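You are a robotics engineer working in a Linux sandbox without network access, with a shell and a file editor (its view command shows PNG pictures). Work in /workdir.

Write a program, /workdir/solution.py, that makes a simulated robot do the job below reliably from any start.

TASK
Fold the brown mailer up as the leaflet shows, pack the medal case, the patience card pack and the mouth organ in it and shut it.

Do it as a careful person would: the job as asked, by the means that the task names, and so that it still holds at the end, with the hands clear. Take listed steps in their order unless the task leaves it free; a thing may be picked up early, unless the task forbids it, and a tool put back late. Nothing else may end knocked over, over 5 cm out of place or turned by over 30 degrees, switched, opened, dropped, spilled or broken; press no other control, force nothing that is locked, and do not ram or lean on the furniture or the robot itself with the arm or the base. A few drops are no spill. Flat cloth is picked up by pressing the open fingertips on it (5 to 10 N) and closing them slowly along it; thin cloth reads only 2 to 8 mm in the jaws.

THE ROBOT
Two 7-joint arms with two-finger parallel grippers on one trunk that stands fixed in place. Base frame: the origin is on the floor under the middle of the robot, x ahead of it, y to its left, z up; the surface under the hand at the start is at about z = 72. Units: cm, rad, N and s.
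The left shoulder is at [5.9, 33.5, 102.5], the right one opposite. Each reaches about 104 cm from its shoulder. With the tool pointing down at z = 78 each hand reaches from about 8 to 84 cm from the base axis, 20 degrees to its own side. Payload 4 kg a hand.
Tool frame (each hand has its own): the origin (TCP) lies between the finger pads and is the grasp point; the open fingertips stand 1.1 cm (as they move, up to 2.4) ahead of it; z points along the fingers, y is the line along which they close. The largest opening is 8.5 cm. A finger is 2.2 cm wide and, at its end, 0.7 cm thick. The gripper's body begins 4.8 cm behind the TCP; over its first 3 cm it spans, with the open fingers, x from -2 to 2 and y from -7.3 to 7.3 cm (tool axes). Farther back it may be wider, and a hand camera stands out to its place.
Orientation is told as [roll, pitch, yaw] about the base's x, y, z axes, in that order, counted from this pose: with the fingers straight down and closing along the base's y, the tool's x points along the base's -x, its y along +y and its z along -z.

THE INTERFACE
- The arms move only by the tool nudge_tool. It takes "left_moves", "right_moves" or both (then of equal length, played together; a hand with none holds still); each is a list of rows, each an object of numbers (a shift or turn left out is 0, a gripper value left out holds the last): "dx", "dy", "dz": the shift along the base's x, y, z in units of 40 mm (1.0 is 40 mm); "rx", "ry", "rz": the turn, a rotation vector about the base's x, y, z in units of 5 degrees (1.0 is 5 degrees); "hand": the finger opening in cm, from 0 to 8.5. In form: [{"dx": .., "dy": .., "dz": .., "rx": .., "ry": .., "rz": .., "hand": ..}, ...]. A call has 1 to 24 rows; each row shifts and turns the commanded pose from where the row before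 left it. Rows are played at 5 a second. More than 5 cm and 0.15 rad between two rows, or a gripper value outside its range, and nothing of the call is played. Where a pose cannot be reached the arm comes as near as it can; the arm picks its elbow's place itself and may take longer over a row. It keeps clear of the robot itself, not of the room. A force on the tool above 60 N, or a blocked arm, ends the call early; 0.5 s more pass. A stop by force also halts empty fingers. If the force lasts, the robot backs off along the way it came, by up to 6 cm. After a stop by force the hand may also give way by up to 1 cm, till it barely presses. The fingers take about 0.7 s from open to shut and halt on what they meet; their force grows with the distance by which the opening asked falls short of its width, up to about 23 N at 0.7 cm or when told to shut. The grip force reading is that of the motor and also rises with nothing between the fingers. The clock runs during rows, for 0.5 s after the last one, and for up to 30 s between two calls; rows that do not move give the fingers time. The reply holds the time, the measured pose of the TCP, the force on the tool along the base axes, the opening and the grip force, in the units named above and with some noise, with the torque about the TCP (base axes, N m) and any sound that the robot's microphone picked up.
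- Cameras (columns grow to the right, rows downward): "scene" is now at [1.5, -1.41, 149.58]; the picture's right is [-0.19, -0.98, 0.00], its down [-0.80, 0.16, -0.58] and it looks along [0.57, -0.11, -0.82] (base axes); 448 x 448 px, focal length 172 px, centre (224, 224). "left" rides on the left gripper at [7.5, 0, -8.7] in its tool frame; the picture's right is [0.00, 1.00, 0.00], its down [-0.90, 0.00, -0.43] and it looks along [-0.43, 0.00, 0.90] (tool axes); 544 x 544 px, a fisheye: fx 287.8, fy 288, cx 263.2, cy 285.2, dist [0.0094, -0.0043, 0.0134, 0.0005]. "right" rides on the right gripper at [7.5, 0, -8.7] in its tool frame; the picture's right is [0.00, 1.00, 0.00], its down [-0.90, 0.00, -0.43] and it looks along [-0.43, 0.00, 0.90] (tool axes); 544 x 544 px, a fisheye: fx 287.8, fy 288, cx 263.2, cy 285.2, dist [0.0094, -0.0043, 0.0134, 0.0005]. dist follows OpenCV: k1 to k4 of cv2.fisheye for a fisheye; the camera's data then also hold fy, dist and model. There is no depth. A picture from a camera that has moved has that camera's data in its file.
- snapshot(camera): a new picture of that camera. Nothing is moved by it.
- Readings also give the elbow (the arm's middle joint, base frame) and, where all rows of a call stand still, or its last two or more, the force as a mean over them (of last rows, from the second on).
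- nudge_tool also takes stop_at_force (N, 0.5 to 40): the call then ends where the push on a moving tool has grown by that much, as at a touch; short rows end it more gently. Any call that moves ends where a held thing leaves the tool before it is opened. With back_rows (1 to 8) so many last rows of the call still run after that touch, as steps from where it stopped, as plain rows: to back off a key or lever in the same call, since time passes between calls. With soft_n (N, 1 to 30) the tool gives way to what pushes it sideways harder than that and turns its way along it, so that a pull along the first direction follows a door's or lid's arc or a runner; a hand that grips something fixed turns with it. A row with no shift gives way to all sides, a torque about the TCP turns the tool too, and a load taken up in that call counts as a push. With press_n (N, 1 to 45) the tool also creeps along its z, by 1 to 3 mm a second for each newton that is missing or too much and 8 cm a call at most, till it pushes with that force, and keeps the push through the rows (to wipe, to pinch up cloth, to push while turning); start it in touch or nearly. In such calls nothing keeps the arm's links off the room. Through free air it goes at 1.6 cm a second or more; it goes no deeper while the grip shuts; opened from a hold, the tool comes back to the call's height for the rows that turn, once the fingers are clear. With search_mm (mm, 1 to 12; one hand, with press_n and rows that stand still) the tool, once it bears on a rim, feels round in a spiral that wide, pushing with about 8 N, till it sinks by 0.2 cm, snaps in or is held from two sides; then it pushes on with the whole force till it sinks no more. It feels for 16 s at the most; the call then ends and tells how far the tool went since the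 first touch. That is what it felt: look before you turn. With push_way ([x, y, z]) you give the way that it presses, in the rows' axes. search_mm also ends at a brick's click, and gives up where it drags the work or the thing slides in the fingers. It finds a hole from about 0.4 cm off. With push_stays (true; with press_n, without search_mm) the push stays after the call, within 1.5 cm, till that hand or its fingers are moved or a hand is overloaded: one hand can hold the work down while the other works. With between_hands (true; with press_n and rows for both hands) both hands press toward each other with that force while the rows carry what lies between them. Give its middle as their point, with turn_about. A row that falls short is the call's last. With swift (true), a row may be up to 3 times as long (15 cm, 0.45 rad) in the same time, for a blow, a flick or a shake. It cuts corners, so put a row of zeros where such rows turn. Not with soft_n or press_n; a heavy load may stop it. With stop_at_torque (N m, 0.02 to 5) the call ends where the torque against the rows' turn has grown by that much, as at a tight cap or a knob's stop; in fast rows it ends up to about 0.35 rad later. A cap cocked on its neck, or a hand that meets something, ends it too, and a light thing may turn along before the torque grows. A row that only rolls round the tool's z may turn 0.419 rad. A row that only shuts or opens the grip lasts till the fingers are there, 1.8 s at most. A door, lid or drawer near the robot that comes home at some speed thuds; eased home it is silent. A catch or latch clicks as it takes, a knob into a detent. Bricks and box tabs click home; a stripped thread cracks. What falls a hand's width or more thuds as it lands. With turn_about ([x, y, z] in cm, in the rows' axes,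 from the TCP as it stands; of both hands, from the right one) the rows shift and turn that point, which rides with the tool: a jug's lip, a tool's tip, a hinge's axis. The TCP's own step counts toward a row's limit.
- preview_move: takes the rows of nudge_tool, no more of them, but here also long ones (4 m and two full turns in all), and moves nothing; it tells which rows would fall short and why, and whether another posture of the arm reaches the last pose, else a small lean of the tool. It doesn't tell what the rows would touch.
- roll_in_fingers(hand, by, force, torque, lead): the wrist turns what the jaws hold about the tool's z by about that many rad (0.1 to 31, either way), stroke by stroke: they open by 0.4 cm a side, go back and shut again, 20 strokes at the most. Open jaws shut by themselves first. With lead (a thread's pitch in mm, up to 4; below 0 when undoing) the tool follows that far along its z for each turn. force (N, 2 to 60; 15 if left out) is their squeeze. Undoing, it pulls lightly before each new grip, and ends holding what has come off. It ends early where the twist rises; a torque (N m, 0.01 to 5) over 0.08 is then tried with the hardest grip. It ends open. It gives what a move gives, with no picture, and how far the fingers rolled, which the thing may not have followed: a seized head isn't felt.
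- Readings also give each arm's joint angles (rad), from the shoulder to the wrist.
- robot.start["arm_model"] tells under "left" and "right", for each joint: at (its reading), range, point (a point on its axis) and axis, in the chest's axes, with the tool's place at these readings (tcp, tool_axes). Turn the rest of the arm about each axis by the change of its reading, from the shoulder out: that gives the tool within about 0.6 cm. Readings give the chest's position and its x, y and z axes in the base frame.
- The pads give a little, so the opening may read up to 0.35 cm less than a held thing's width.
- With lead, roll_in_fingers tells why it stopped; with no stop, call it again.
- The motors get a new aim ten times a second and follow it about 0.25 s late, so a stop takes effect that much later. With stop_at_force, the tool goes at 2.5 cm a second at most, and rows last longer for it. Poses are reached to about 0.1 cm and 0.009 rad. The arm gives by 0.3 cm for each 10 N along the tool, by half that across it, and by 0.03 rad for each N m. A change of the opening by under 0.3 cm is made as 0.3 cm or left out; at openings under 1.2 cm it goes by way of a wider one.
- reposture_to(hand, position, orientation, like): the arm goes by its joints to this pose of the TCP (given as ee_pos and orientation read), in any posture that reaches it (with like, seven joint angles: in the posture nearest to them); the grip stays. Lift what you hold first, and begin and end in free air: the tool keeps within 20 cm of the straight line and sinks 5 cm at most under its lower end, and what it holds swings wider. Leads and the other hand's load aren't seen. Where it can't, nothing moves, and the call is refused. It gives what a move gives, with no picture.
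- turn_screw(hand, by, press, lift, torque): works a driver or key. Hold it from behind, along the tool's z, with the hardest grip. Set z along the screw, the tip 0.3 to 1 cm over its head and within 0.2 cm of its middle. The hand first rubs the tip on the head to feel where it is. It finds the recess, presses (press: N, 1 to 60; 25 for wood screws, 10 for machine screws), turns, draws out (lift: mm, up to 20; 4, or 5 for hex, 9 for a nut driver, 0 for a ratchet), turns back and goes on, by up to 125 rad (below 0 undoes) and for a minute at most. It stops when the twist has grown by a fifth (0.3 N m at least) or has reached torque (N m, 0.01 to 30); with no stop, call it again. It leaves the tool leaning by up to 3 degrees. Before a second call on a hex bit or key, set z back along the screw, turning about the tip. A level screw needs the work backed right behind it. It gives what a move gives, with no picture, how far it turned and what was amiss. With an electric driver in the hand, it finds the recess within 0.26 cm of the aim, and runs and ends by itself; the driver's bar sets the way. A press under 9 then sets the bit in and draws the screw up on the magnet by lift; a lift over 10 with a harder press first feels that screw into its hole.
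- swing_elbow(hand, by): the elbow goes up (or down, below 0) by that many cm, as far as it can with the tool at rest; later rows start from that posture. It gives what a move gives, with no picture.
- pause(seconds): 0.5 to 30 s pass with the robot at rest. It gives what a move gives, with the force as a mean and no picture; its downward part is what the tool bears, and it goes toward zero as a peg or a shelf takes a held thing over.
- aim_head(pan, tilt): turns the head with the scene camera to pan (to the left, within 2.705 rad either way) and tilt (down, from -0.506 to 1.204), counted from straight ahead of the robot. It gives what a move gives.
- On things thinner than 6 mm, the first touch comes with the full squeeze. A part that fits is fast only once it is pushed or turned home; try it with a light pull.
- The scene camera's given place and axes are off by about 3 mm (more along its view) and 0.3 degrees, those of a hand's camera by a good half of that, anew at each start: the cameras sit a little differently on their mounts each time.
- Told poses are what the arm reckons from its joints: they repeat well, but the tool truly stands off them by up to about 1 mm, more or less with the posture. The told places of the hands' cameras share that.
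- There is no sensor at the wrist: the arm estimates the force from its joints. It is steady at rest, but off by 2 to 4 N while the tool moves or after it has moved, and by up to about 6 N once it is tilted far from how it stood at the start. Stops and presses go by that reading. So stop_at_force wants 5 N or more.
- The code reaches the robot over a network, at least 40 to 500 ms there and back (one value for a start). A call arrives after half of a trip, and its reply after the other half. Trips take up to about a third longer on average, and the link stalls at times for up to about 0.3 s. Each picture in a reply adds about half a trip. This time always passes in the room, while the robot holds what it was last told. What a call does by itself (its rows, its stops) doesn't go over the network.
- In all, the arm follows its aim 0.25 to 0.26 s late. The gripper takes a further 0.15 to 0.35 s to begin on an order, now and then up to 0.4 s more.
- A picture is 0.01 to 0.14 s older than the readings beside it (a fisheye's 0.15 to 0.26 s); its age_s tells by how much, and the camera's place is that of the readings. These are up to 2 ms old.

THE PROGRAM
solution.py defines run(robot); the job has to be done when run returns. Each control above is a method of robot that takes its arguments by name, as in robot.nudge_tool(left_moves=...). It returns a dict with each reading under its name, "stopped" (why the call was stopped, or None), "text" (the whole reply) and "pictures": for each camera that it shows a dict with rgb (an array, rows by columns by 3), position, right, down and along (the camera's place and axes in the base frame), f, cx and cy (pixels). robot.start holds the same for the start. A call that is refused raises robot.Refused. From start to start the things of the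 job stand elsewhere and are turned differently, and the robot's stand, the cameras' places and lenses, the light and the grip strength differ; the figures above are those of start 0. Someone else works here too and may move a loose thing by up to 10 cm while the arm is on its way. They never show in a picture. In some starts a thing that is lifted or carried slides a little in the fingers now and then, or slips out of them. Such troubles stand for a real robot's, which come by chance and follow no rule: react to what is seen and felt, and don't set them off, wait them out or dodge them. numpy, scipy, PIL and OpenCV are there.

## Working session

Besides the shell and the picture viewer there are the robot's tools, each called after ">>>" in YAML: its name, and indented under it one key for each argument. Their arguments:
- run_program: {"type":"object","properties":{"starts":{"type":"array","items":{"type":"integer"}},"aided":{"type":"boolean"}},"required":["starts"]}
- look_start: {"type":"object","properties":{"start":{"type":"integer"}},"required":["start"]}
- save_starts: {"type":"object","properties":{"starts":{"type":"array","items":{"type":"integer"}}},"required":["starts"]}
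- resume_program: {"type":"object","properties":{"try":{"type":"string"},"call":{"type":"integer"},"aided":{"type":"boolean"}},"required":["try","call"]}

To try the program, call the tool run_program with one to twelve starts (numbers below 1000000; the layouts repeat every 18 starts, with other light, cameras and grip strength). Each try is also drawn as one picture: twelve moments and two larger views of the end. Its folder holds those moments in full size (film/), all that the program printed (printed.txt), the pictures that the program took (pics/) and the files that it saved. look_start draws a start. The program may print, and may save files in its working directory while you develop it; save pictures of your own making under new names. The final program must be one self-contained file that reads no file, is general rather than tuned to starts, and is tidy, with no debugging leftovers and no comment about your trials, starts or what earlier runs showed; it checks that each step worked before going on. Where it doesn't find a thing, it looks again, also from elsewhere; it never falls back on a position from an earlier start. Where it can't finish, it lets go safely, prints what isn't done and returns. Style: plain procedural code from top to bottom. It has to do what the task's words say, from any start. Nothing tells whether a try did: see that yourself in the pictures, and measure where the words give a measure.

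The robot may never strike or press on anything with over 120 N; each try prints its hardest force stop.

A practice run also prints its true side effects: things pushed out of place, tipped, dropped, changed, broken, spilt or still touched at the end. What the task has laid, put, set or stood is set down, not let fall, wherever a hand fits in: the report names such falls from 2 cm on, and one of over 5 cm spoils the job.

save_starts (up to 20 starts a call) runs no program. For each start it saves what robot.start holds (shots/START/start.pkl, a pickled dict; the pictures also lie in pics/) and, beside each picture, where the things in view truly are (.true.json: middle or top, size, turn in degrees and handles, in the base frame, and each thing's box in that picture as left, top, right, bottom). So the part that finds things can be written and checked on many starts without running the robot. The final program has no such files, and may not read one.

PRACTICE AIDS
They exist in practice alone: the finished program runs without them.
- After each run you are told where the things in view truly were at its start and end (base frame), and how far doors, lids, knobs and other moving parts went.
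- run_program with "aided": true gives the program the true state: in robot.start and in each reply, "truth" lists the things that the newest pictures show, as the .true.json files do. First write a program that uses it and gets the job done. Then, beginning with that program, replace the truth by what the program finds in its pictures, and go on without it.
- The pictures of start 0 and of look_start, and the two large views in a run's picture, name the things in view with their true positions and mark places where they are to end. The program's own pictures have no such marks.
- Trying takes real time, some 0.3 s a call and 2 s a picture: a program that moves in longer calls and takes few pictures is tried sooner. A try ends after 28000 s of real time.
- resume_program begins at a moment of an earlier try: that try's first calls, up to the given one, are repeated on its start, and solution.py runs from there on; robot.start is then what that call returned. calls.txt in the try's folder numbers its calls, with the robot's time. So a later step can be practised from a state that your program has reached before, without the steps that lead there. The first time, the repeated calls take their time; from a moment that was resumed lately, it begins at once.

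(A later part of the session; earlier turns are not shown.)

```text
truly, at the start (base frame, cm): brown mailer middle [60.1, 22.2, 72.1], turned -80.0 degrees; medal case middle [70.7, -26.1, 74.0], turned -113.0 degrees; brown mailer inside top [60.5, 22.2, 72.3], turned -80.0 degrees; patience card pack middle [61.6, -22.4, 74.0], turned -127.0 degrees; mouth organ middle [53.4, -17.6, 74.1], turned -111.0 degrees; brown mailer front wall middle [50.7, 20.5, 72.1], turned to 0.0 degrees (shut 90.0, open 0.0); brown mailer left front ear middle [48.7, 32.5, 72.1], turned to -0.0 degrees (shut 90.0, open 0.0); brown mailer right front ear middle [52.9, 8.6, 72.1], turned to -0.0 degrees (shut 90.0, open 0.0); brown mailer left outer wall middle [57.7, 35.4, 72.1], turned to -0.0 degrees (shut 90.0, open 0.0); brown mailer right outer wall middle [62.4, 8.9, 72.1], turned to -0.0 degrees (shut 90.0, open 0.0); yellow job board middle [61.8, -22.0, 72.6], turned -117.0 degrees; brown mailer back wall middle [69.5, 23.8, 72.1], turned to -0.0 degrees (shut 90.0, open 0.0); brown mailer left wall top middle [57.0, 39.4, 72.1], turned to 0.0 degrees (shut 90.0, open 0.0); brown mailer right wall top middle [63.1, 4.9, 72.1], turned to 0.0 degrees (shut 90.0, open 0.0); brown mailer left back ear middle [67.2, 35.8, 72.1], turned to 0.0 degrees (shut 90.0, open 0.0); brown mailer right back ear middle [71.5, 11.8, 72.1], turned to 0.0 degrees (shut 90.0, open 0.0)
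truly, at the end (base frame, cm): brown mailer middle [48.9, 19.9, 72.1], turned -91.0 degrees; brown mailer left wall top middle [49.1, 29.4, 79.5], turned to 89.6 degrees (shut 90.0, open 0.0); brown mailer left outer wall middle [49.1, 29.7, 75.8], turned to 89.6 degrees (shut 90.0, open 0.0); brown mailer left lid wing middle [49.2, 28.4, 76.5], turned to 94.6 degrees (shut 90.0, open 0.0); brown mailer lid middle [49.0, 19.9, 79.3], turned to 90.9 degrees (shut 90.0, open 0.0); brown mailer front wall middle [43.0, 20.0, 75.8], turned to 89.3 degrees (shut 90.0, open 0.0); brown mailer back wall middle [54.8, 19.8, 75.8], turned to 91.0 degrees (shut 90.0, open 0.0); brown mailer right wall top middle [48.8, 10.4, 79.5], turned to 84.7 degrees (shut 90.0, open 0.0); brown mailer right inner wall middle [48.8, 10.8, 75.9], turned to 94.7 degrees (shut 90.0, open 0.0); brown mailer right outer wall middle [48.8, 10.0, 75.8], turned to 89.6 degrees (shut 90.0, open 0.0); yellow job board middle [61.8, -22.0, 72.6], turned -117.0 degrees
truly, parts that move: brown mailer front wall turns from 90 (shut) to 0 (open) degrees: 0 at the start, 0 to 158 on the way, 89.3 at the end; brown mailer left front ear turns from 90 (shut) to 0 (open) degrees: -0 at the start, -67.4 to 147.3 on the way, 89.5 at the end; brown mailer right front ear turns from 90 (shut) to 0 (open) degrees: -0 at the start, -67.4 to 147.8 on the way, 89.5 at the end; brown mailer left outer wall turns from 90 (shut) to 0 (open) degrees: -0 at the start, -0.1 to 90 on the way, 89.6 at the end; brown mailer right outer wall turns from 90 (shut) to 0 (open) degrees: -0 at the start, -0 to 89.9 on the way, 89.6 at the end; brown mailer back wall turns from 90 (shut) to 0 (open) degrees: -0 at the start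, -0 to 134.4 on the way, 91 at the end; brown mailer left wall top turns from 90 (shut) to 0 (open) degrees: 0 at the start, 0 to 98.2 on the way, 89.6 at the end; brown mailer right wall top turns from 90 (shut) to 0 (open) degrees: 0 at the start, 0 to 98.9 on the way, 84.7 at the end

start 38: the program ran to its end; ended at 623 s after 279 calls; force stops 0; side effects: none; picture: runs/064_start38/film.png
truly, at the start (base frame, cm): brown mailer middle [56.1, 18.8, 72.1], turned -73.0 degrees; medal case middle [69.9, -18.7, 74.0], turned -53.0 degrees; brown mailer inside top [56.4, 18.9, 72.3], turned -73.0 degrees; patience card pack middle [62.2, -24.8, 74.0], turned -67.0 degrees; mouth organ middle [54.0, -29.6, 74.1], turned -51.0 degrees; brown mailer front wall middle [47.0, 16.0, 72.1], turned to 0.0 degrees (shut 90.0, open 0.0); yellow job board middle [61.9, -24.4, 72.6], turned -57.0 degrees; brown mailer left front ear middle [43.5, 27.6, 72.1], turned to -0.0 degrees (shut 90.0, open 0.0); brown mailer right front ear middle [50.7, 4.4, 72.1], turned to -0.0 degrees (shut 90.0, open 0.0); brown mailer left outer wall middle [52.0, 31.7, 72.1], turned to -0.0 degrees (shut 90.0, open 0.0); brown mailer right outer wall middle [60.1, 5.9, 72.1], turned to -0.0 degrees (shut 90.0, open 0.0); brown mailer left wall top middle [50.9, 35.5, 72.1], turned to 0.0 degrees (shut 90.0, open 0.0); brown mailer right wall top middle [61.3, 2.1, 72.1], turned to 0.0 degrees (shut 90.0, open 0.0); brown mailer back wall middle [65.2, 21.7, 72.1], turned to -0.0 degrees (shut 90.0, open 0.0); brown mailer left inner wall middle [49.7, 39.3, 72.1], turned to 0.0 degrees (shut 90.0, open 0.0); brown mailer right inner wall middle [62.4, -1.6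, 72.1], turned to 0.0 degrees (shut 90.0, open 0.0)
truly, at the end (base frame, cm): brown mailer left wall top middle [48.7, 29.6, 79.5], turned to 87.5 degrees (shut 90.0, open 0.0); brown mailer left outer wall middle [48.7, 30.0, 75.8], turned to 89.6 degrees (shut 90.0, open 0.0); brown mailer left lid wing middle [48.8, 28.6, 76.6], turned to 94.8 degrees (shut 90.0, open 0.0); brown mailer lid middle [48.7, 20.1, 79.3], turned to 90.8 degrees (shut 90.0, open 0.0); brown mailer front wall middle [42.8, 20.1, 75.8], turned to 89.3 degrees (shut 90.0, open 0.0); brown mailer back wall middle [54.5, 20.1, 75.8], turned to 91.0 degrees (shut 90.0, open 0.0); brown mailer right wall top middle [48.7, 10.6, 79.5], turned to 87.9 degrees (shut 90.0, open 0.0); brown mailer right inner wall middle [48.7, 11.0, 75.9], turned to 91.5 degrees (shut 90.0, open 0.0); brown mailer right outer wall middle [48.7, 10.2, 75.8], turned to 89.6 degrees (shut 90.0, open 0.0); yellow job board middle [61.9, -24.4, 72.6], turned -57.0 degrees
truly, parts that move: brown mailer front wall turns from 90 (shut) to 0 (open) degrees: 0 at the start, 0 to 158.6 on the way, 89.3 at the end; brown mailer left front ear turns from 90 (shut) to 0 (open) degrees: -0 at the start, -69.5 to 144.8 on the way, 89.5 at the end; brown mailer right front ear turns from 90 (shut) to 0 (open) degrees: -0 at the start, -69.5 to 145.3 on the way, 89.5 at the end; brown mailer left outer wall turns from 90 (shut) to 0 (open) degrees: -0 at the start, -0.1 to 90 on the way, 89.6 at the end; brown mailer right outer wall turns from 90 (shut) to 0 (open) degrees: -0 at the start, -0 to 90 on the way, 89.6 at the end; brown mailer left wall top turns from 90 (shut) to 0 (open) degrees: 0 at the start, 0 to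 98.2 on the way, 87.5 at the end; brown mailer right wall top turns from 90 (shut) to 0 (open) degrees: 0 at the start, 0 to 98.9 on the way, 87.9 at the end; brown mailer back wall turns from 90 (shut) to 0 (open) degrees: -0 at the start, -0 to 134.4 on the way, 91 at the end

start 39: the program ran to its end; ended at 645 s after 287 calls; force stops 0; side effects: none; picture: runs/064_start39/film.png
truly, at the start (base frame, cm): brown mailer middle [62.5, 30.2, 72.1], turned -104.0 degrees; medal case middle [65.9, -10.9, 74.0], turned 66.0 degrees; brown mailer inside top [62.9, 30.1, 72.3], turned -104.0 degrees; patience card pack middle [75.0, -14.7, 74.0], turned 52.0 degrees; mouth organ middle [83.2, -19.6, 74.1], turned 68.0 degrees; brown mailer front wall middle [53.3, 32.4, 72.1], turned to 0.0 degrees (shut 90.0, open 0.0); brown mailer left front ear middle [56.2, 44.2, 72.1], turned to -0.0 degrees (shut 90.0, open 0.0); brown mailer right front ear middle [50.5, 20.6, 72.1], turned to -0.0 degrees (shut 90.0, open 0.0); brown mailer left outer wall middle [65.7, 43.3, 72.1], turned to -0.0 degrees (shut 90.0, open 0.0); brown mailer right outer wall middle [59.4, 17.0, 72.1], turned to -0.0 degrees (shut 90.0, open 0.0); brown mailer left wall top middle [66.6, 47.2, 72.1], turned to 0.0 degrees (shut 90.0, open 0.0); brown mailer back wall middle [71.8, 27.9, 72.1], turned to -0.0 degrees (shut 90.0, open 0.0); brown mailer left inner wall middle [67.6, 51.0, 72.1], turned to 0.0 degrees (shut 90.0, open 0.0); brown mailer right wall top middle [58.4, 13.2, 72.1], turned to 0.0 degrees (shut 90.0, open 0.0); brown mailer left back ear middle [74.5, 39.8, 72.1], turned to 0.0 degrees (shut 90.0, open 0.0); brown mailer right back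 ear middle [68.9, 16.2, 72.1], turned to 0.0 degrees (shut 90.0, open 0.0)
truly, at the end (base frame, cm): brown mailer left wall top middle [48.9, 29.5, 79.5], turned to 88.2 degrees (shut 90.0, open 0.0); brown mailer left outer wall middle [48.9, 29.9, 75.8], turned to 89.6 degrees (shut 90.0, open 0.0); brown mailer left lid wing middle [49.0, 28.5, 76.5], turned to 94.9 degrees (shut 90.0, open 0.0); brown mailer lid middle [48.9, 20.0, 79.2], turned to 91.3 degrees (shut 90.0, open 0.0); brown mailer front wall middle [43.0, 20.0, 75.8], turned to 89.3 degrees (shut 90.0, open 0.0); brown mailer back wall middle [54.7, 20.0, 75.8], turned to 91.0 degrees (shut 90.0, open 0.0); brown mailer right wall top middle [48.9, 10.5, 79.5], turned to 86.9 degrees (shut 90.0, open 0.0); brown mailer right inner wall middle [48.9, 10.9, 75.9], turned to 92.5 degrees (shut 90.0, open 0.0); brown mailer right outer wall middle [48.9, 10.2, 75.8], turned to 89.6 degrees (shut 90.0, open 0.0); yellow job board middle [74.8, -15.1, 72.6], turned 62.0 degrees
truly, parts that move: brown mailer front wall turns from 90 (shut) to 0 (open) degrees: 0 at the start, 0 to 156.1 on the way, 89.3 at the end; brown mailer left front ear turns from 90 (shut) to 0 (open) degrees: -0 at the start, -61.2 to 145.6 on the way, 89.5 at the end; brown mailer right front ear turns from 90 (shut) to 0 (open) degrees: -0 at the start, -61.2 to 146.5 on the way, 89.5 at the end; brown mailer left outer wall turns from 90 (shut) to 0 (open) degrees: -0 at the start, -0.1 to 90.1 on the way, 89.6 at the end; brown mailer right outer wall turns from 90 (shut) to 0 (open) degrees: -0 at the start, -0 to 90.2 on the way, 89.6 at the end; brown mailer left wall top turns from 90 (shut) to 0 (open) degrees: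 0 at the start, 0 to 98.1 on the way, 88.2 at the end; brown mailer back wall turns from 90 (shut) to 0 (open) degrees: -0 at the start, -0 to 134.3 on the way, 91 at the end; brown mailer left inner wall turns from 90 (shut) to 0 (open) degrees: 0 at the start, 0 to 107.8 on the way, 91.3 at the end
```

```bash
cd /workdir; ./lq 12 | uniq | grep -v "<gene\|find_blank"
```

```text
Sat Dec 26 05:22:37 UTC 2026
== 064_start19 287 687.6 s snapshot
  [fold_ear] 273s [54.7, 27.9, 312.0] was 0.1,0.2,0 saw 0,0.2,-0 m .18 BW=63>60 RFE=85>73
The mailer is folded, packed and shut.
== 064_start25 319 621.0 s snapshot
  [fold_wing] 588s [48.9, 19.9, 0.0] was 0,0.3,1 saw 0.1,0.9,1 m .24 LW=93>95
  [tuck_lid] 600s [48.9, 19.9, 0] was 0.1,0.6,1 saw 0.2,0.8,1 m .40
The mailer is folded, packed and shut.
== 064_start26 306 616.0 s snapshot
  [fold_side_wall] 242s [54.2, 28.8, 312.0] was 0.8,-0.3,0 saw 0.5,0.4,-1 m .17
FAILED the mouth organ is not between the fingers t=444 |l e[0,0,0] F[-1,0,0] g4.0 |r e[0,0,0.1] F[1,-1,2] g0
Try 1 failed: the mouth organ is not between the fingers.
NOTE leave_mailer ['right hand out of reach, approached as far as the arm can: row 5 (row 5: joint 4 at its end (1 is at the shoulder); short by 1.3 c']
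   check mouth [49.0, 20.3, 73.2] -1.0 tilt 0 m0.25 off 0.0,-0.1,0 z0.3
The mailer is folded, packed and shut.
== 064_start31 280 610.1 s snapshot
The mailer is folded, packed and shut.
== 064_start32 315 763.8 s snapshot
FAILED the medal case is not between the fingers t=465 |l e[0,0,0] F[0,1,2] g4.0 |r e[0.5,-0.1,1.7] F[-3,-1,24] g0
Try 1 failed: the medal case is not between the fingers.
  [fold_flap] 667s [49.2, 20.1, 0] was 0,0.1,0 saw 0.2,0.1,1 m .23 F=69>81
The mailer is folded, packed and shut.
== 064_start33 322 668.5 s snapshot
  [fold_ear] 246s [57.2, 27.1, 135.0] was -0.1,0.1,0 saw -0.4,0.8,-0 m .19 BW=62>61 LBE=82>91
FAILED the patience card pack is not between the fingers t=467 |l e[0,0,0] F[0,1,0] g4.0 |r e[0.5,0.3,1.5] F[1,1,23] g0
Try 1 failed: the patience card pack is not between the fingers.
The mailer is folded, packed and shut.
== 064_start34 313 645.1 s snapshot
FAILED the patience card pack is not between the fingers t=436 |l e[0,0,0] F[0,1,1] g4.0 |r e[0,0,0] F[1,1,2] g0
Try 1 failed: the patience card pack is not between the fingers.
The mailer is folded, packed and shut.
== 064_start35 278 608.2 s snapshot
The mailer is folded, packed and shut.
== 064_start36 279 551.9 s snapshot
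The mailer is folded, packed and shut.
== 064_start37 286 564.4 s snapshot
The mailer is folded, packed and shut.
== 064_start38 279 622.4 s snapshot
The mailer is folded, packed and shut.
== 064_start39 287 644.7 s snapshot
The mailer is folded, packed and shut.
```

```bash
cd /workdir; ls; wc -l src/*; cat mk; cat lq; cat lg
```

```text
__pycache__
dev
lg
lq
mk
pics
runs
shots
solution.py
src
start0
tab.py
  193 src/a_arm.py
  330 src/b_see.py
  307 src/c_fold.py
  153 src/d_pack.py
  110 src/e_shut.py
   82 src/f_run.py
   70 src/z_dev.py
 1245 total
#!/bin/bash
# usage: ./mk <<EOF (body of main)
cd /workdir; cat src/[a-f]_*.py src/z_dev.py > solution.py; echo "def main(robot):" >> solution.py; sed 's/^/    /' >> solution.py; python3 -m py_compile solution.py; date
#!/usr/bin/env python3
"""only the odd lines of the last n logs"""
import sys,glob,re,os
os.system('date')
for d in sorted(glob.glob('/workdir/runs/*'))[-int(sys.argv[1]):]:
    print('==',d[14:],open(d+'/calls.txt').read().split('\n')[-2])
    for x in open(d+'/log.txt'):
        x=x.rstrip(); m=re.match(r'  \[(\w+)\] (\d+)s (\[.*?\]) was (\S+) saw (\S+) m ([. \d]+)(.*)',x)
        if m:
            was,saw=[[float(v) for v in m[i].split(',')] for i in (4,5)]; big=lambda e,l:(e[0]**2+e[1]**2)**.5>l or abs(e[2])>2.5
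            ang=[(n,int(a),int(b)) for n,a,b in re.findall(r'(\w+)=(-?\d+)>(-?\d+)',m[7]) if 'OW' not in n or int(b)<80]
            if not(big(saw,.75) or big(was,.75) and m[1] not in('find_blank','shove') and not (m[1]=='tuck_lid' and ang) or any(abs(a-b)>11 for n,a,b in ang) or max(map(float,m[6].split()))<.115 or 'UNSEEN' in x or any(('E' in n and a<79) or (n in('LW','RW') and a<91) or (n=='L' and a<89) for n,a,b in ang)): continue
        m=re.match(r'   (\S+) (\w+) (\[.*?\]) (\S+) tilt (\S+) m(\S+) off (\S+),(\S+),(\S+) z',x)
        if m and float(m[6])>.26 and abs(float(m[7]))<.5 and abs(float(m[8]))<(.8 if m[1]=='slid_' else .5) and abs(float(m[9]))<4: continue
        if x.startswith('NOTE lock_side_wall') and "['heard: click, click']" in x or x.startswith('edge') or x.startswith('NOTE put_in ["stopped in row 9'): continue
        print(x[:230].replace('-0.0','0'))
#!/bin/bash
cd /workdir; date; for d in $(ls -d runs/*|tail -${1:-1}); do echo $d $(tail -1 $d/calls.txt); cat $d/log.txt | sed 's/ j\[[^]]*\]//g; s/ [LR][BF]E=\(89\|90\)//g; s/ [LR]OW=90//g; s/-0\.0/0/g' | cut -c1-250; done
```

```bash
cd /workdir; cat src/a_arm.py src/d_pack.py
```

```text
"""Fold the brown mailer, pack three things in it and shut it.

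Lengths are in cm and angles in degrees. The mailer's own frame has its origin under the middle of its
bottom, X toward the lid and Y to the left; "box" is that frame's x, y and yaw on the table. The panels
are lifted from below where they stick out over the table's near edge, and every crease is bent well past
its final angle, because the card springs back.
"""
import re
from contextlib import suppress

import cv2
import numpy as np
from scipy.ndimage import maximum_filter
from scipy.spatial.transform import Rotation

TABLE = 72.0
X, Y, Z = np.eye(3)
HANDS = ('left', 'right')
SHOULDER = {'left': (5.9, 33.5, 102.5), 'right': (5.9, -33.5, 102.5)}
MID_SPIN = {'left': 170.0, 'right': 215.0}
FINGERS_DOWN = np.diag([-1.0, 1.0, -1.0])
S = {}


class Stuck(Exception):
    """A step has failed."""


def require(condition, trouble):
    if not condition:
        raise Stuck(trouble)


# ---------------------------------------------------------------- geometry

def cs(angle):
    return np.cos(np.radians(angle)), np.sin(np.radians(angle))


def wrap(angle, middle=0.0):
    return (angle - middle + 180) % 360 - 180 + middle


def turned(axis, angle):
    return Rotation.from_rotvec(np.multiply(axis, angle), degrees=True).as_matrix()


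def swing(out, up, angle):
    """Direction of a panel folded by angle from out toward up, and the way in which it is moving."""
    c, s = cs(angle)
    return out * c + up * s, up * c - out * s


def world(point, box=None):
    x, y, yaw = S['box'] if box is None else box
    return np.array([x, y, TABLE]) + point @ turned(Z, yaw).T


# A hand's pose q is x, y, z of the TCP, its lean about x and about y, and its spin about the fingers.

def axes(q):
    return turned([q[3], q[4], 0], 1) @ turned(Z, q[5]) @ FINGERS_DOWN


def as_pose(position, tool, spin):
    """The pose with these tool axes whose spin is nearest to the given one."""
    axis = np.cross(-Z, tool[:, 2])
    size = np.linalg.norm(axis)
    lean = axis / max(size, 1e-9) * np.degrees(np.arctan2(size, -tool[2, 2]))
    upright = turned(lean, -1) @ tool @ FINGERS_DOWN
    return np.r_[position, lean[:2], wrap(np.degrees(np.arctan2(upright[1, 0], upright[0, 0])), spin)]


def tip_length(gap):
    """How far the fingertips stand ahead of the TCP at this opening."""
    return np.sqrt(5.75**2 - (gap / 2 - 0.57)**2) - 3.3


def wrist_reach(hand, q):
    return np.linalg.norm(q[:3] - 30.95 * axes(q)[:, 2] - SHOULDER[hand])


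def pose(hand, tip, tilt=0, toward=0, camera=180, gap=0.0, way=None, box=None):
    """The hand with its fingertips at tip, leaning by tilt to the bearing toward, its camera at the bearing
    camera, all in the mailer's frame. With way, tip is the corner of the fingertips that leads that way."""
    yaw = (S['box'] if box is None else box)[2]
    c, s = cs(toward + yaw)
    q = np.array([0, 0, 0, -tilt * s, tilt * c, wrap(camera + yaw - 180, MID_SPIN[hand])])
    offset = tip_length(gap) * Z
    if way is not None:
        offset += np.clip(12 * axes(q).T @ turned(Z, yaw) @ way, -1, 1) * [1.1, gap / 2 + 0.7, 0]
    q[:3] = world(tip, box) - axes(q) @ offset
    return q


def shifted(q, x=0.0, y=0.0, z=0.0):
    return q + np.r_[turned(Z, S['box'][2]) @ [x, y, z], 0, 0, 0]


def raised(q, height):
    """The pose q, at least this high above the table."""
    return np.r_[q[:2], max(q[2], TABLE + height), q[3:]]


def backed(q, by):
    return np.r_[q[:3] - by * axes(q)[:, 2], q[3:]]


# ---------------------------------------------------------------- moving

def measured(hand, spin):
    reply = S['reply']
    tool = Rotation.from_euler('xyz', reply[hand + '_orientation']).as_matrix() @ FINGERS_DOWN
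    return as_pose(reply[hand + '_ee_pos'], tool, spin)


def opening(hand):
    return S['reply'][hand + '_finger_gap']


def take_in(reply):
    S['reply'] = reply
    S['clicks'] += sum(line.count('click') for line in reply['text'].splitlines() if line.startswith('heard'))


def row(a, b, gap):
    turn = Rotation.from_matrix(axes(b) @ axes(a).T).as_rotvec(degrees=True)
    numbers = dict(zip(('dx', 'dy', 'dz', 'rx', 'ry', 'rz'), np.r_[(b[:3] - a[:3]) / 4, turn / 5].tolist()))
    return numbers if gap is None else dict(numbers, hand=float(gap))


def rows_needed(a, b, step):
    tools = [axes(q) for q in np.linspace(a, b, 9)]
    turn = 8 * max(Rotation.from_matrix(after @ before.T).magnitude() for before, after in zip(tools, tools[1:]))
    return int(np.ceil(max(np.linalg.norm(b[:3] - a[:3]) / step, turn / 0.143, 1e-6)))


def in_rows(ways, step):
    """The hands' ways from where they stand, cut into equally many rows."""
    paths = {hand: [S[hand]] for hand in ways}
    for i in range(max(map(len, ways.values()))):
        legs = {hand: (paths[hand][-1], way[min(i, len(way) - 1)]) for hand, way in ways.items()}
        count = max(rows_needed(a, b, step) for a, b in legs.values())
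        for hand, (a, b) in legs.items():
            paths[hand] += list(np.linspace(a, b, count + 1)[1:])
    return paths


def move(left=(), right=(), left_gap=None, right_gap=None, step=4.5, carrying=False, **options):
    """Take the hands together through lists of poses, by step cm a row at most.
    False where a touch that was asked for, or the loss of what is being carried, ends the move."""
    gaps = {'left': left_gap, 'right': right_gap}
    ways = {hand: list(way) or [S[hand]] for hand, way in zip(HANDS, (left, right))
            if len(way) or gaps[hand] is not None}
    for _ in range(8):
        paths = in_rows(ways, step)
        rows = {hand + '_moves': [row(a, b, gaps[hand]) for a, b in zip(path, path[1:25])]
                for hand, path in paths.items()}
        take_in(S['robot'].nudge_tool(**rows, **options))
        stopped = S['reply']['stopped'] or ''
        short = re.search(r'out of reach\D*(\d+)', S['reply']['text'])
        panel_left = not carrying and re.search(r'row (\d+).*left the tool', stopped)
        played = int(short[1]) if short else int(panel_left[1]) - 1 if panel_left else 24
        for hand, path in paths.items():
            reached = path[:played + 1][-1]
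            S[hand] = measured(hand, reached[5]) if stopped or short else reached
            ways[hand] = path[played + 1:]
        if stopped and not panel_left:
            if carrying or options:
                return False
            raise Stuck(stopped)
        if not any(ways.values()):
            return True
    raise Stuck('a pose is out of reach')


def park(hand, spin, place):
    """Put the hand upright at place, with the elbow up and a little outward."""
    side = 1 if hand == 'right' else -1
    bearing = np.arctan2(place[1] - SHOULDER[hand][1], place[0] - SHOULDER[hand][0])
    like = [side * bearing - 0.4, 0.6, -0.6, 1.5, 0.3, 1.2, side * (np.radians(spin - 180) - bearing)]
    take_in(S['robot'].reposture_to(hand=hand, position=[float(v) for v in place], like=like,
                                    orientation=[0.0, 0.0, float(np.radians(wrap(spin)))]))
    S[hand] = measured(hand, spin)


def move_hand(hand, way=(), gap=None, **options):
    return move(**{hand: way, hand + '_gap': gap}, **options)


def wait(seconds):
    take_in(S['robot'].pause(seconds=seconds))


# ---------------------------------------------------------------- packing

LEAN, ROLL = 24, 4.2
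NEAR_MAILER = -3


def gripping(name, foot, yaw, roll):
    """The right hand on a thing whose underside has its middle at foot, leaning along the thing and rolled with it."""
    _, width, height = THINGS[name]['size']
    thing = turned(Z, yaw) @ turned(X, roll)
    tool = thing @ turned(Y, -LEAN) @ turned(Z, 180) @ FINGERS_DOWN
    tip = foot + width / 2 * abs(cs(roll)[1]) * Z + thing @ [0.2, 0, height - 1.05]
    return as_pose(tip - tip_length(width) * tool[:, 2], tool, MID_SPIN['right'])


def plan_grasp(name, foot, yaw):
    most = np.degrees(np.arcsin(0.7 / THINGS[name]['size'][1]))
    options = [(gripping(name, foot, yaw + flip, roll), roll)
               for flip in (0, 180) for roll in np.linspace(-most, most, 5)]
    return min(options, key=lambda o: 20 * max(0, wrist_reach('right', o[0]) - 69) + 3 * abs(o[1])
               + abs(o[0][5] - 200) / 20)[0]


def holds(name):
    return abs(opening('right') - THINGS[name]['size'][1] + 0.1) < 0.45


def in_mailer(points):
    return (points - world(0 * Z)) @ turned(Z, S['box'][2])


def find_thing(name):
    """Search the table for a thing from several places, and look at it again from close by."""
    for x, y in ((20, -19), (32, -8), (12, -36), (14, -4)):
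        view = np.array([S['edge'] + x, y, TABLE + 28, 0, 0, 180])
        move(right=[raised(S['right'], 14), view], right_gap=8.5)
        found = see_thing(name, view[:3] + 5 * X, 36)
        if found and (np.abs(in_mailer(found[0])[:2]) < (6, 10)).all():
            return None
        if found and found[0][1] > NEAR_MAILER:
            stand_mailer(33)
        if found:
            move(right=[raised(plan_grasp(name, *found), 11)])
            found = see_thing(name, found[0], 13, np.r_[found[0][:2], found[1]])
        if found:
            return found


def pick(name, foot, yaw):
    grasp = plan_grasp(name, foot, yaw)
    move(right=[shifted(grasp, z=3)], right_gap=THINGS[name]['size'][1] + 2.4)
    if not move(right=[grasp], step=1.5, stop_at_force=12):
        move(right=[shifted(S['right'], z=0.4)])
    move(right_gap=0)
    require(holds(name), f'the {name} is not between the fingers')
    S['held'] = name, np.r_[grasp[0], min(grasp[1], NEAR_MAILER), grasp[2:]]


def carry(way, **options):
    """Carry the held thing. False where it is lost on the way."""
    move(right=way, carrying=True, **options)
    if not holds(S['held'][0]):
        S['held'] = None
    return bool(S['held'])


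def release():
    move(right_gap=THINGS[S['held'][0]]['size'][1] + 0.5)
    S['held'] = None


def over_slot(name, height):
    """The right hand with a thing this high over its place in the mailer, rolled so as to clear the side wall."""
    y = THINGS[name]['y']
    foot = world([0.2, y - height * np.tan(np.radians(ROLL * y)), 0.35 + height])
    return gripping(name, foot, S['box'][2], ROLL * y)


def beside_mailer(name):
    return gripping(name, np.array([S['edge'] + 7, 0, TABLE + 9.35]), 0, ROLL * THINGS[name]['y'])


def slid_in_fingers(name):
    """How far the held thing has slid along its length, beyond what the camera may mistake."""
    y, width = THINGS[name]['y'], THINGS[name]['size'][1]
    middle = np.array([0.2, y - 9 * np.tan(np.radians(ROLL * y)), 0])
    heights = 9.35 + width / 2 * abs(cs(ROLL * y)[1]) + np.array([0.3, -0.1, -0.5, -0.9])
    guesses = [np.r_[world(middle + by * X)[:2], S['box'][2]] for by in steps_within(2.5, 1.2)]
    match, seen, _ = max((fit_thing(S['pictures']['right'], name, guess, heights, ROLL * y, 0.75, 3) for guess in guesses),
                         key=lambda option: option[0])
    slid = in_mailer(seen)[0] - middle[0]
    require(match > 0.15 and abs(slid) < 1.6, f'the {name} has shifted in the fingers')
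    return slid - np.clip(slid, -0.2, 0.2)


def put_in(name):
    beside = beside_mailer(name)
    require(carry([shifted(S['right'], z=3), shifted(beside, z=-5), beside]), f'the {name} has slipped from the fingers')
    stand_mailer()
    for weight in (0, 0.6):
        look(weight=weight)
        if not carry([over_slot(name, 9)]):
            return
    slid = slid_in_fingers(name)
    entry, floor = (shifted(over_slot(name, height), -slid) for height in (9, 0))
    if carry([entry, floor], step=1.2, stop_at_force=12):
        require(S['right'][2] < floor[2] + 3, f'the {name} does not go in')
        release()
    move(right=[entry])


def draw_to_slot(name, place, height):
    """Draw a thing that lies askew in the mailer to its place, with the fingertips on its top."""
    def on_top(x, y, turn, z):
        tip = [x, y, height + THINGS[name]['size'][2] + z]
        return pose('right', tip, LEAN + 1.5 * abs(y), 180 + 8 * y, turn, 1.5, way=-Z)

    x, y, _ = in_mailer(place)
    turn = np.clip(wrap(2 * (place[2] - S['box'][2])) / 2, -15, 15)
    move(right=[on_top(x, y, turn, 8), on_top(x, y, turn, 1)], right_gap=1.5)
    move(right=[on_top(x, y, turn, -0.3), on_top(0.3, np.clip(y, -4.3, 4.3), 0, -0.3)], step=0.5, stop_at_force=25)
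    move(right=[shifted(S['right'], z=2), over_slot(name, 9)])


def check_inside(name):
    """See that a thing lies in the mailer and leaves room for the flap and the wings."""
    for _ in range(3):
        move(right=[over_slot(name, 9)], right_gap=THINGS[name]['size'][1] + 2)
        look()
        picture = S['pictures']['right']
        S['card'] = median_hues(picture, world(np.linspace((5.75, -7, 9), (5.75, 7, 9))))
        score, patch = spot(picture, name, S['box'], 9, 'card')
        match, place, height = fit_thing(picture, name, patch, [0.3])
        if match < 0.25:
            match, place, height = fit_thing(picture, name, patch, [0.3, 2.0])
        corners = in_mailer(world(rectangle(name), place))
        require(score > 0.45 and (np.abs(corners[:, :2]) < (6.5, 9.7)).all(), f'the {name} is not seen in the mailer')
        if corners[:, 0].min() > -5.4 and np.abs(corners[:, 1]).max() < 8:
            break
        draw_to_slot(name, place, height)
    move(right=[beside_mailer(name)])


def pack(name):
    stand_mailer()
    found = find_thing(name)
    if found:
        pick(name, *found)
        put_in(name)
    else:
        move(right=[beside_mailer(name)])
    check_inside(name)
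```

```bash
cd /workdir; cat src/b_see.py
```

```text
# ---------------------------------------------------------------- matching outlines to pictures

def blurred(image, sigma):
    return cv2.GaussianBlur(image.astype(np.float32), (0, 0), sigma)


def edge_maps(colour):
    """The picture's edges as complex numbers with twice their direction, from sharp to blurred, less the wood's grain."""
    red, green, blue = np.moveaxis(blurred(colour, 0.8), -1, 0)
    field = 0
    for channel in ((red + green + blue) / 3, 2 * (green - blue), 2 * (red - green)):
        down, across = np.gradient(channel)
        field = field + (down - 1j * across)**2
    field /= np.abs(field) + 5 * np.median(np.abs(field)) + 1e-9
    *maps, grain = [blurred(field.real, sigma) + 1j * blurred(field.imag, sigma) for sigma in (0.9, 1.8, 3, 12)]
    return [edges - grain for edges in maps]


def prepared(picture, hand):
    """A hand camera's picture with its log colours, its edges, and the faces behind which the fingers hide things."""
    picture = {key: np.asarray(value) for key, value in picture.items()}
    picture['axes'] = np.float32([picture['right'], picture['down'], picture['along']]).T
    picture['colour'] = np.log(picture['rgb'] + np.float32(8))
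    picture['edges'] = edge_maps(picture['colour'])
    q, half, tip = measured(hand, 0), opening(hand) / 2, tip_length(opening(hand)) + 1
    finger = np.array([(0, 0.85 * half, tip), (0, half + 1.8, tip), (0, 9.5, -5), (0, 9, -12), (0, 0.85 * half, -12)])
    palm = np.array([(0, 5, -4.8), (0, -5, -4.8), (0, -5, -12), (0, 5, -12)])
    picture['fingers'] = [q[:3] + face @ axes(q).T for face in (finger, finger * (1, -1, 1), palm)]
    return picture


def take_pictures(*hands):
    wait(0.5)
    for hand in HANDS:
        S[hand] = measured(hand, S[hand][5])
    S['pictures'] = {hand: prepared(S['robot'].snapshot(camera=hand)['pictures'][hand], hand) for hand in hands}
    return list(S['pictures'].values())


def project(picture, points):
    """Where points show in the picture, as column + row * 1j, or 0 where they are out of view."""
    x, y, z = np.moveaxis((points - picture['position']).astype(np.float32) @ picture['axes'], -1, 0)
    radius = np.hypot(x, y) + 1e-6
    angle = np.arctan2(radius, z)
    scale = angle * np.polyval([*picture['dist'][::-1], 1], angle**2) / radius
    column, row = picture['cx'] + picture['f'] * scale * x, picture['cy'] + picture['fy'] * scale * y
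    inside = (angle < 1.08) & (np.minimum(column, row) > 3) & (np.maximum(column, row) < len(picture['rgb']) - 4)
    return (column + 1j * row) * inside


def sample(image, at):
    return image[np.rint(at.imag).astype(int), np.rint(at.real).astype(int)]


def hidden(picture, points, faces=()):
    """Which points lie behind the fingers or behind one of these flat, convex faces."""
    rays, behind = points - picture['position'], False
    for face in [*faces, *picture['fingers']]:
        corners = face - picture['position']
        normal = np.cross(face[1] - face[0], face[2] - face[0])
        facing = np.sign(corners[0] @ normal)
        depth = (rays - corners[0]) @ normal * facing / np.linalg.norm(normal)
        sides = rays @ np.cross(corners, np.roll(corners, -1, 0)).T * facing
        behind = behind | (depth > 0.25) & (sides >= 0).all(-1)
    return behind


def visible_edges(picture, place, outlines, faces, spacing):
    """Points on the outlines that the camera can see, and the pieces of outline that they stand for."""
    points, pieces = [], []
    for outline in outlines:
        for a, b in zip(outline, outline[1:]):
            count = int(np.linalg.norm(b - a) / spacing) + 1
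            points += list(a + np.outer(np.arange(count) + 0.5, b - a) / count)
            pieces += [(b - a) / count] * count
    points, pieces = np.array(points), np.array(pieces)
    seen = ~hidden(picture, world(points, place), [world(face, place) for face in faces])
    return points[seen], pieces[seen]


def agreement(pictures, seen, place, shifts, level):
    """For each shift from place, how well the pictures' edges run along the outlines that should be seen,
    and how many pixels long those are. Outlines that fall together count once."""
    total, pixels = 0, 100
    for picture, (points, pieces) in zip(pictures, seen):
        starts, ends = project(picture, world(points, place)), project(picture, world(points + pieces / 10, place))
        along = 10 * (ends - starts) * (starts != 0) * (ends != 0)
        cells = np.unique(np.round(starts / 8), return_inverse=True)[1]
        length = np.abs(along) / np.maximum(1, np.bincount(cells, np.minimum(np.abs(along), 12))[cells] / 12)
        at = project(picture, world(points, place) + shifts[:, None])
        total += (sample(picture['edges'][level], at) * (at != 0) @ (length * np.exp(-2j * np.angle(along)))).real
        pixels += length.sum()
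    return total / pixels, pixels


def steps_within(most, step):
    return np.arange(-int(most / step), int(most / step) + 1) * step


def fit(pictures, outlines, faces, place, reach, turn, level=2):
    """How well the outlines match at best, and at which x, y and yaw within reach and turn of place."""
    cell, notch = ((0.1, 0.33), (0.28, 1.0), (0.7, 2.5))[level]
    seen = [visible_edges(picture, place, outlines, faces, 0.1 + 4 * cell) for picture in pictures]
    grid, turns = steps_within(reach, cell), steps_within(turn, notch)
    shifts = np.array([(x, y, 0) for x in grid for y in grid])
    scores = np.array([agreement(pictures, seen, place + by * Z, shifts, level)[0] for by in turns])
    peaks = scores * (scores == maximum_filter(scores.reshape(-1, len(grid), len(grid)), 3).reshape(scores.shape))
    best = zip(*np.unravel_index(np.argsort(-peaks, axis=None)[:1 + int(reach / 2)], scores.shape))
    found = [(scores[i, j], place + turns[i] * Z + shifts[j]) for i, j in best]
    if level:
        found = [fit(pictures, outlines, faces, near, 1.5 * cell, 2 * notch, level - 1) for _, near in found]
    return max(found, key=lambda match: match[0])


def find_table_edge(picture):
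    """The x at which the wood's yellow ends toward the robot, or None."""
    xs, ys = np.arange(28, 54, 0.1), np.arange(-5, 56)
    at = project(picture, xs[:, None, None] * X + ys[:, None] * Y + TABLE * Z)
    yellow = sample(blurred(picture['colour'] @ [0.5, 0.5, -1], 0.8), at)
    rise = (np.clip(yellow[4:] - yellow[:-4], -0.2, 0.2) * (at[4:] != 0) * (at[:-4] != 0)).mean(1)
    return xs[rise.argmax() + 2] if rise.max() > 0.035 else None


# ---------------------------------------------------------------- seeing the mailer

def sided(name, side):
    return ('left ' if side > 0 else 'right ') + name


def list_panels():
    """Each panel's parent and its outline in the flat blank, from one end of its hinge round to the other."""
    def whole(half, mirror=(1, -1)):
        return np.vstack([half, np.multiply(half, mirror)[::-1]])

    wall = whole([(5.9, 9.48), (13.2, 9.48)])
    ear = np.array([(6.3, 9.48), (6.3, 14.95), (11.6, 14.95), (12.9, 12.3), (13.0, 9.48)])
    wing = np.array([(13.45, 8.7), (14.5, 11.3), (16.1, 13.4), (18.2, 15), (21.65, 15), (23.9, 8.7)])
    strips = {'outer wall': [(5.9, 9.82), (5.9, 17.12)], 'wall top': [(5.6, 17.12), (5.6, 17.81)],
              'inner wall': [(5.6, 17.81), (5.3, 24.7)]}
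    panels = {'bottom': (None, whole([(-5.9, 0), (-5.9, 9.82), (5.9, 9.82)])),
              'front wall': ('bottom', wall * (-1, 1)),
              'back wall': ('bottom', wall),
              'lid': ('back wall', whole([(13.2, 8.7), (24.65, 8.7)])),
              'flap': ('lid', whole([(24.65, 8.2), (29.2, 8.2), (30.7, 7.5), (31.35, 6)]))}
    for side in (1, -1):
        panels[sided('front ear', side)] = 'front wall', ear * (-1, side)
        panels[sided('back ear', side)] = 'back wall', ear * (1, side)
        panels[sided('wing', side)] = 'lid', wing * (1, side)
        parent = 'bottom'
        for strip, half in strips.items():
            panels[sided(strip, side)] = parent, whole(half, (-1, 1)) * (1, side)
            parent = sided(strip, side)
    return {name: (parent, np.c_[outline, [0.15] * len(outline)]) for name, (parent, outline) in panels.items()}


PANELS = list_panels()


def lineage(name):
    return [name, *lineage(PANELS[name][0])] if name else []


def mailer_faces(angles, without=()):
    """Both faces of each panel when the creases stand at these angles, but for the panels beyond some creases."""
    faces = []
    for name, (_, outline) in PANELS.items():
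        if not set(without) & set(lineage(name)):
            pair = np.array([outline - 0.15 * Z, outline + 0.15 * Z])
            for crease in filter(angles.get, lineage(name)):
                first, second, *_, last = PANELS[crease][1]
                axis = (last - first) / np.linalg.norm(last - first) * np.sign(np.cross(last - first, second - first)[2])
                pair = (pair - first) @ turned(axis, angles[crease]).T + first
            faces += list(pair)
    return faces


def fit_crease(pictures, box, angles, crease):
    """The angle of a crease at which the mailer explains most edges and lacks fewest. In doubt it is the expected one."""
    def score(angle, level):
        faces = mailer_faces({**angles, crease: angle})
        seen = [visible_edges(picture, box, faces, faces, 0.7) for picture in pictures]
        match, pixels = agreement(pictures, seen, box, np.zeros((1, 3)), level)
        return (match[0] - 0.06) * pixels

    rough = max(range(-6, 115, 4), key=lambda angle: score(angle, 1) + 12 * (abs(angle - angles[crease]) < 12))
    return max(range(rough - 3, rough + 4), key=lambda angle: score(angle, 0))


def fit_mailer(pictures, creases, reach, turn):
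    """How well the mailer matches at best, at which place, and with which angles of these creases.
    Where they are not as expected, it is placed a second time, without the panels beyond them."""
    options = []
    for unsure in ((), creases):
        angles = dict(S['angle'])
        box = fit(pictures, mailer_faces(angles, unsure), mailer_faces(angles), S['box'], reach, turn)[1]
        for crease in creases:
            angles[crease] = fit_crease(pictures, box, angles, crease)
        options.append((*fit(pictures, mailer_faces(angles), mailer_faces(angles), box, 0.6, 1, 1), angles))
        if all(abs(angles[crease] - S['angle'][crease]) < 20 for crease in creases):
            break
    return max(options, key=lambda option: option[0])


def distance(a, b):
    """How far the mailer's corners go, roughly, from one place to another."""
    return np.linalg.norm([a[0] - b[0], a[1] - b[1], wrap(a[2] - b[2]) / 4])


def find_mailer(pictures, creases, reach, turn, doubt=1.0):
    """Take the mailer's place and the angles of these creases from the pictures. False where it is not seen.
    A place far from the known one has to match better by the factor doubt."""
    best = fit_mailer(pictures, creases, 2, 6)
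    if reach and best[0] < 0.2:
        far = fit_mailer(pictures, creases, reach, turn)
        best = far if far[0] > doubt * max(best[0], 0.08) else best
    if best[0] > 0.08:
        _, S['box'], S['angle'] = best
    return best[0] > 0.08


def look(*creases, weight=0.6):
    """Check with both hands' cameras that the mailer is where it was left, and measure the angles of these creases.
    A small difference corrects its place by the share weight."""
    known, pictures = S['box'], take_pictures(*HANDS)
    require(find_mailer(pictures, creases, 0 if S['grip'] else 12, 30, 1.3), 'the mailer is not seen')
    require(distance(S['box'], known) < 2.5, 'the mailer has moved')
    if distance(S['box'], known) < 0.9:
        S['box'] = known + weight * (S['box'] - known)


def check_crease(crease, usual, least, *loose):
    """See that a crease has stayed folded, and measure anew the loose ones."""
    S['angle'][crease] = usual
    look(*loose, crease)
    require(S['angle'][crease] > least, f'the {crease} has not stayed folded')
    S['angle'][crease] = usual


def survey(creases=()):
    """Search for the table's edge and the mailer from above, from several places if need be."""
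    for x, y, turn in ((0, 0, 60), (4, 13, 90), (4, -13, 180)):
        move(left=[raised(S['left'], 31), pose('left', [x, y, 30], camera=0)], left_gap=6)
        pictures = take_pictures(*HANDS)
        S['edge'] = S['edge'] or find_table_edge(pictures[0])
        if S['edge'] and find_mailer(pictures, creases, 20, turn):
            return
    raise Stuck("the mailer or the table's edge is not seen")


# ---------------------------------------------------------------- seeing the things

# Colours are ranges of log(red / green) and log(green / blue). They count from those of the table's wood,
# or for a thing in the mailer, from those of the card.
THINGS = {
    'medal case': {'size': (9.0, 5.0, 1.7), 'y': 4.35,
                   'wood': [(0.1, -0.8), (2, -0.08)], 'card': [(0.14, -0.8), (2, 0.06)]},
    'patience card pack': {'size': (6.8, 4.7, 1.7), 'y': -4.2,
                           'wood': [(-2, -2), (-0.05, -0.13)], 'card': [(-2, -2), (-0.1, -0.38)]},
    'mouth organ': {'size': (10.0, 2.7, 1.9), 'y': 0.0,
                    'wood': [(-0.32, -0.6), (-0.03, -0.13)], 'card': [(-0.36, -0.45), (-0.05, -0.12)]},
}
BOARD = 1.2


def hues(picture):
    return blurred(picture['colour'], 1) @ np.float32([[1, 0], [-1, 1], [0, -1]])


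def plan_view(middle, reach, height):
    steps = steps_within(reach, 0.25)
    return (middle[0] + steps[:, None, None]) * X + (middle[1] + steps[:, None]) * Y + (TABLE + height) * Z


def median_hues(picture, points):
    at = project(picture, points)
    return tuple(np.median(sample(hues(picture), at[at != 0]), 0))


def spot(picture, name, middle, reach, ground):
    """How well a patch of the thing's colour and size stands out at best within reach of middle, and its x, y and yaw."""
    length, width, thickness = THINGS[name]['size']
    points = plan_view(middle, reach + 7, BOARD + thickness)
    at = project(picture, points)
    low, high = np.add(THINGS[name][ground], S[ground])
    seen = sample(hues(picture), at)
    alike = ((seen > low) & (seen < high)).all(-1) & (at != 0) & ~hidden(picture, points)
    allowed = (np.linalg.norm(points[..., :2] - middle[:2], axis=-1) < reach) & (points[..., 0] > S['edge'])
    options = []
    for yaw in range(0, 180, 5):
        outside = (np.abs(plan_view((0, 0), 7.5, 0) @ turned(Z, yaw))[..., :2] - [length / 2, width / 2]).max(-1)
        inner, ring = outside < 0, (outside > 0.6) & (outside < 2)
        scores = cv2.filter2D(np.float32(alike), -1, inner / inner.sum() - 1.5 * ring / ring.sum()) * allowed
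        options.append((scores.max(), *points[np.unravel_index(scores.argmax(), scores.shape)][:2], yaw))
    score, *place = max(options)
    return score, np.array(place)


def rectangle(name, margin=0.0):
    corners = np.array([(1, 1, 0), (-1, 1, 0), (-1, -1, 0), (1, -1, 0), (1, 1, 0)])
    return corners * (np.array(THINGS[name]['size']) / 2 + margin)


def fit_thing(picture, name, place, heights, roll=0, reach=1.5, turn=8):
    """How well the thing's edges and printed border match at best, at which place, and at which of these heights."""
    top = THINGS[name]['size'][2] * Z
    lines = np.array([rectangle(name), rectangle(name) + top, rectangle(name, -0.33) + top]) @ turned(X, roll).T
    options = [(*fit([picture], lines + z * Z, lines[:2] + z * Z, place, reach, turn), z) for z in heights]
    return max(options, key=lambda option: option[0])


def ground_under(picture, name, place):
    """The height of the yellow board if a thing lies well on it, or else that of the table."""
    around = rectangle(name, 1.2)
    at = project(picture, world(np.linspace(around[:-1], around[1:], 10).reshape(-1, 3) + BOARD * Z, place))
    red, yellow = (sample(hues(picture), at) - S['wood']).T
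    return BOARD if np.mean(yellow - red > 0.11) > 0.7 else 0.0


def see_thing(name, near, reach, *guesses):
    """The middle of a thing's underside and its yaw, if the right camera sees it within reach of near or at a guess."""
    picture, = take_pictures('right')
    S['wood'] = S['wood'] or median_hues(picture, plan_view((S['edge'] + 25, -10), 24, 0))
    score, patch = spot(picture, name, near, reach, 'wood')
    guesses += (patch,) * int(score > 0.45)
    options = [fit_thing(picture, name, guess, [ground_under(picture, name, guess)]) for guess in guesses]
    match, place, ground = max(options, key=lambda option: option[0], default=(0, None, None))
    if match > 0.25:
        return np.r_[place[:2], TABLE + ground], place[2]
```

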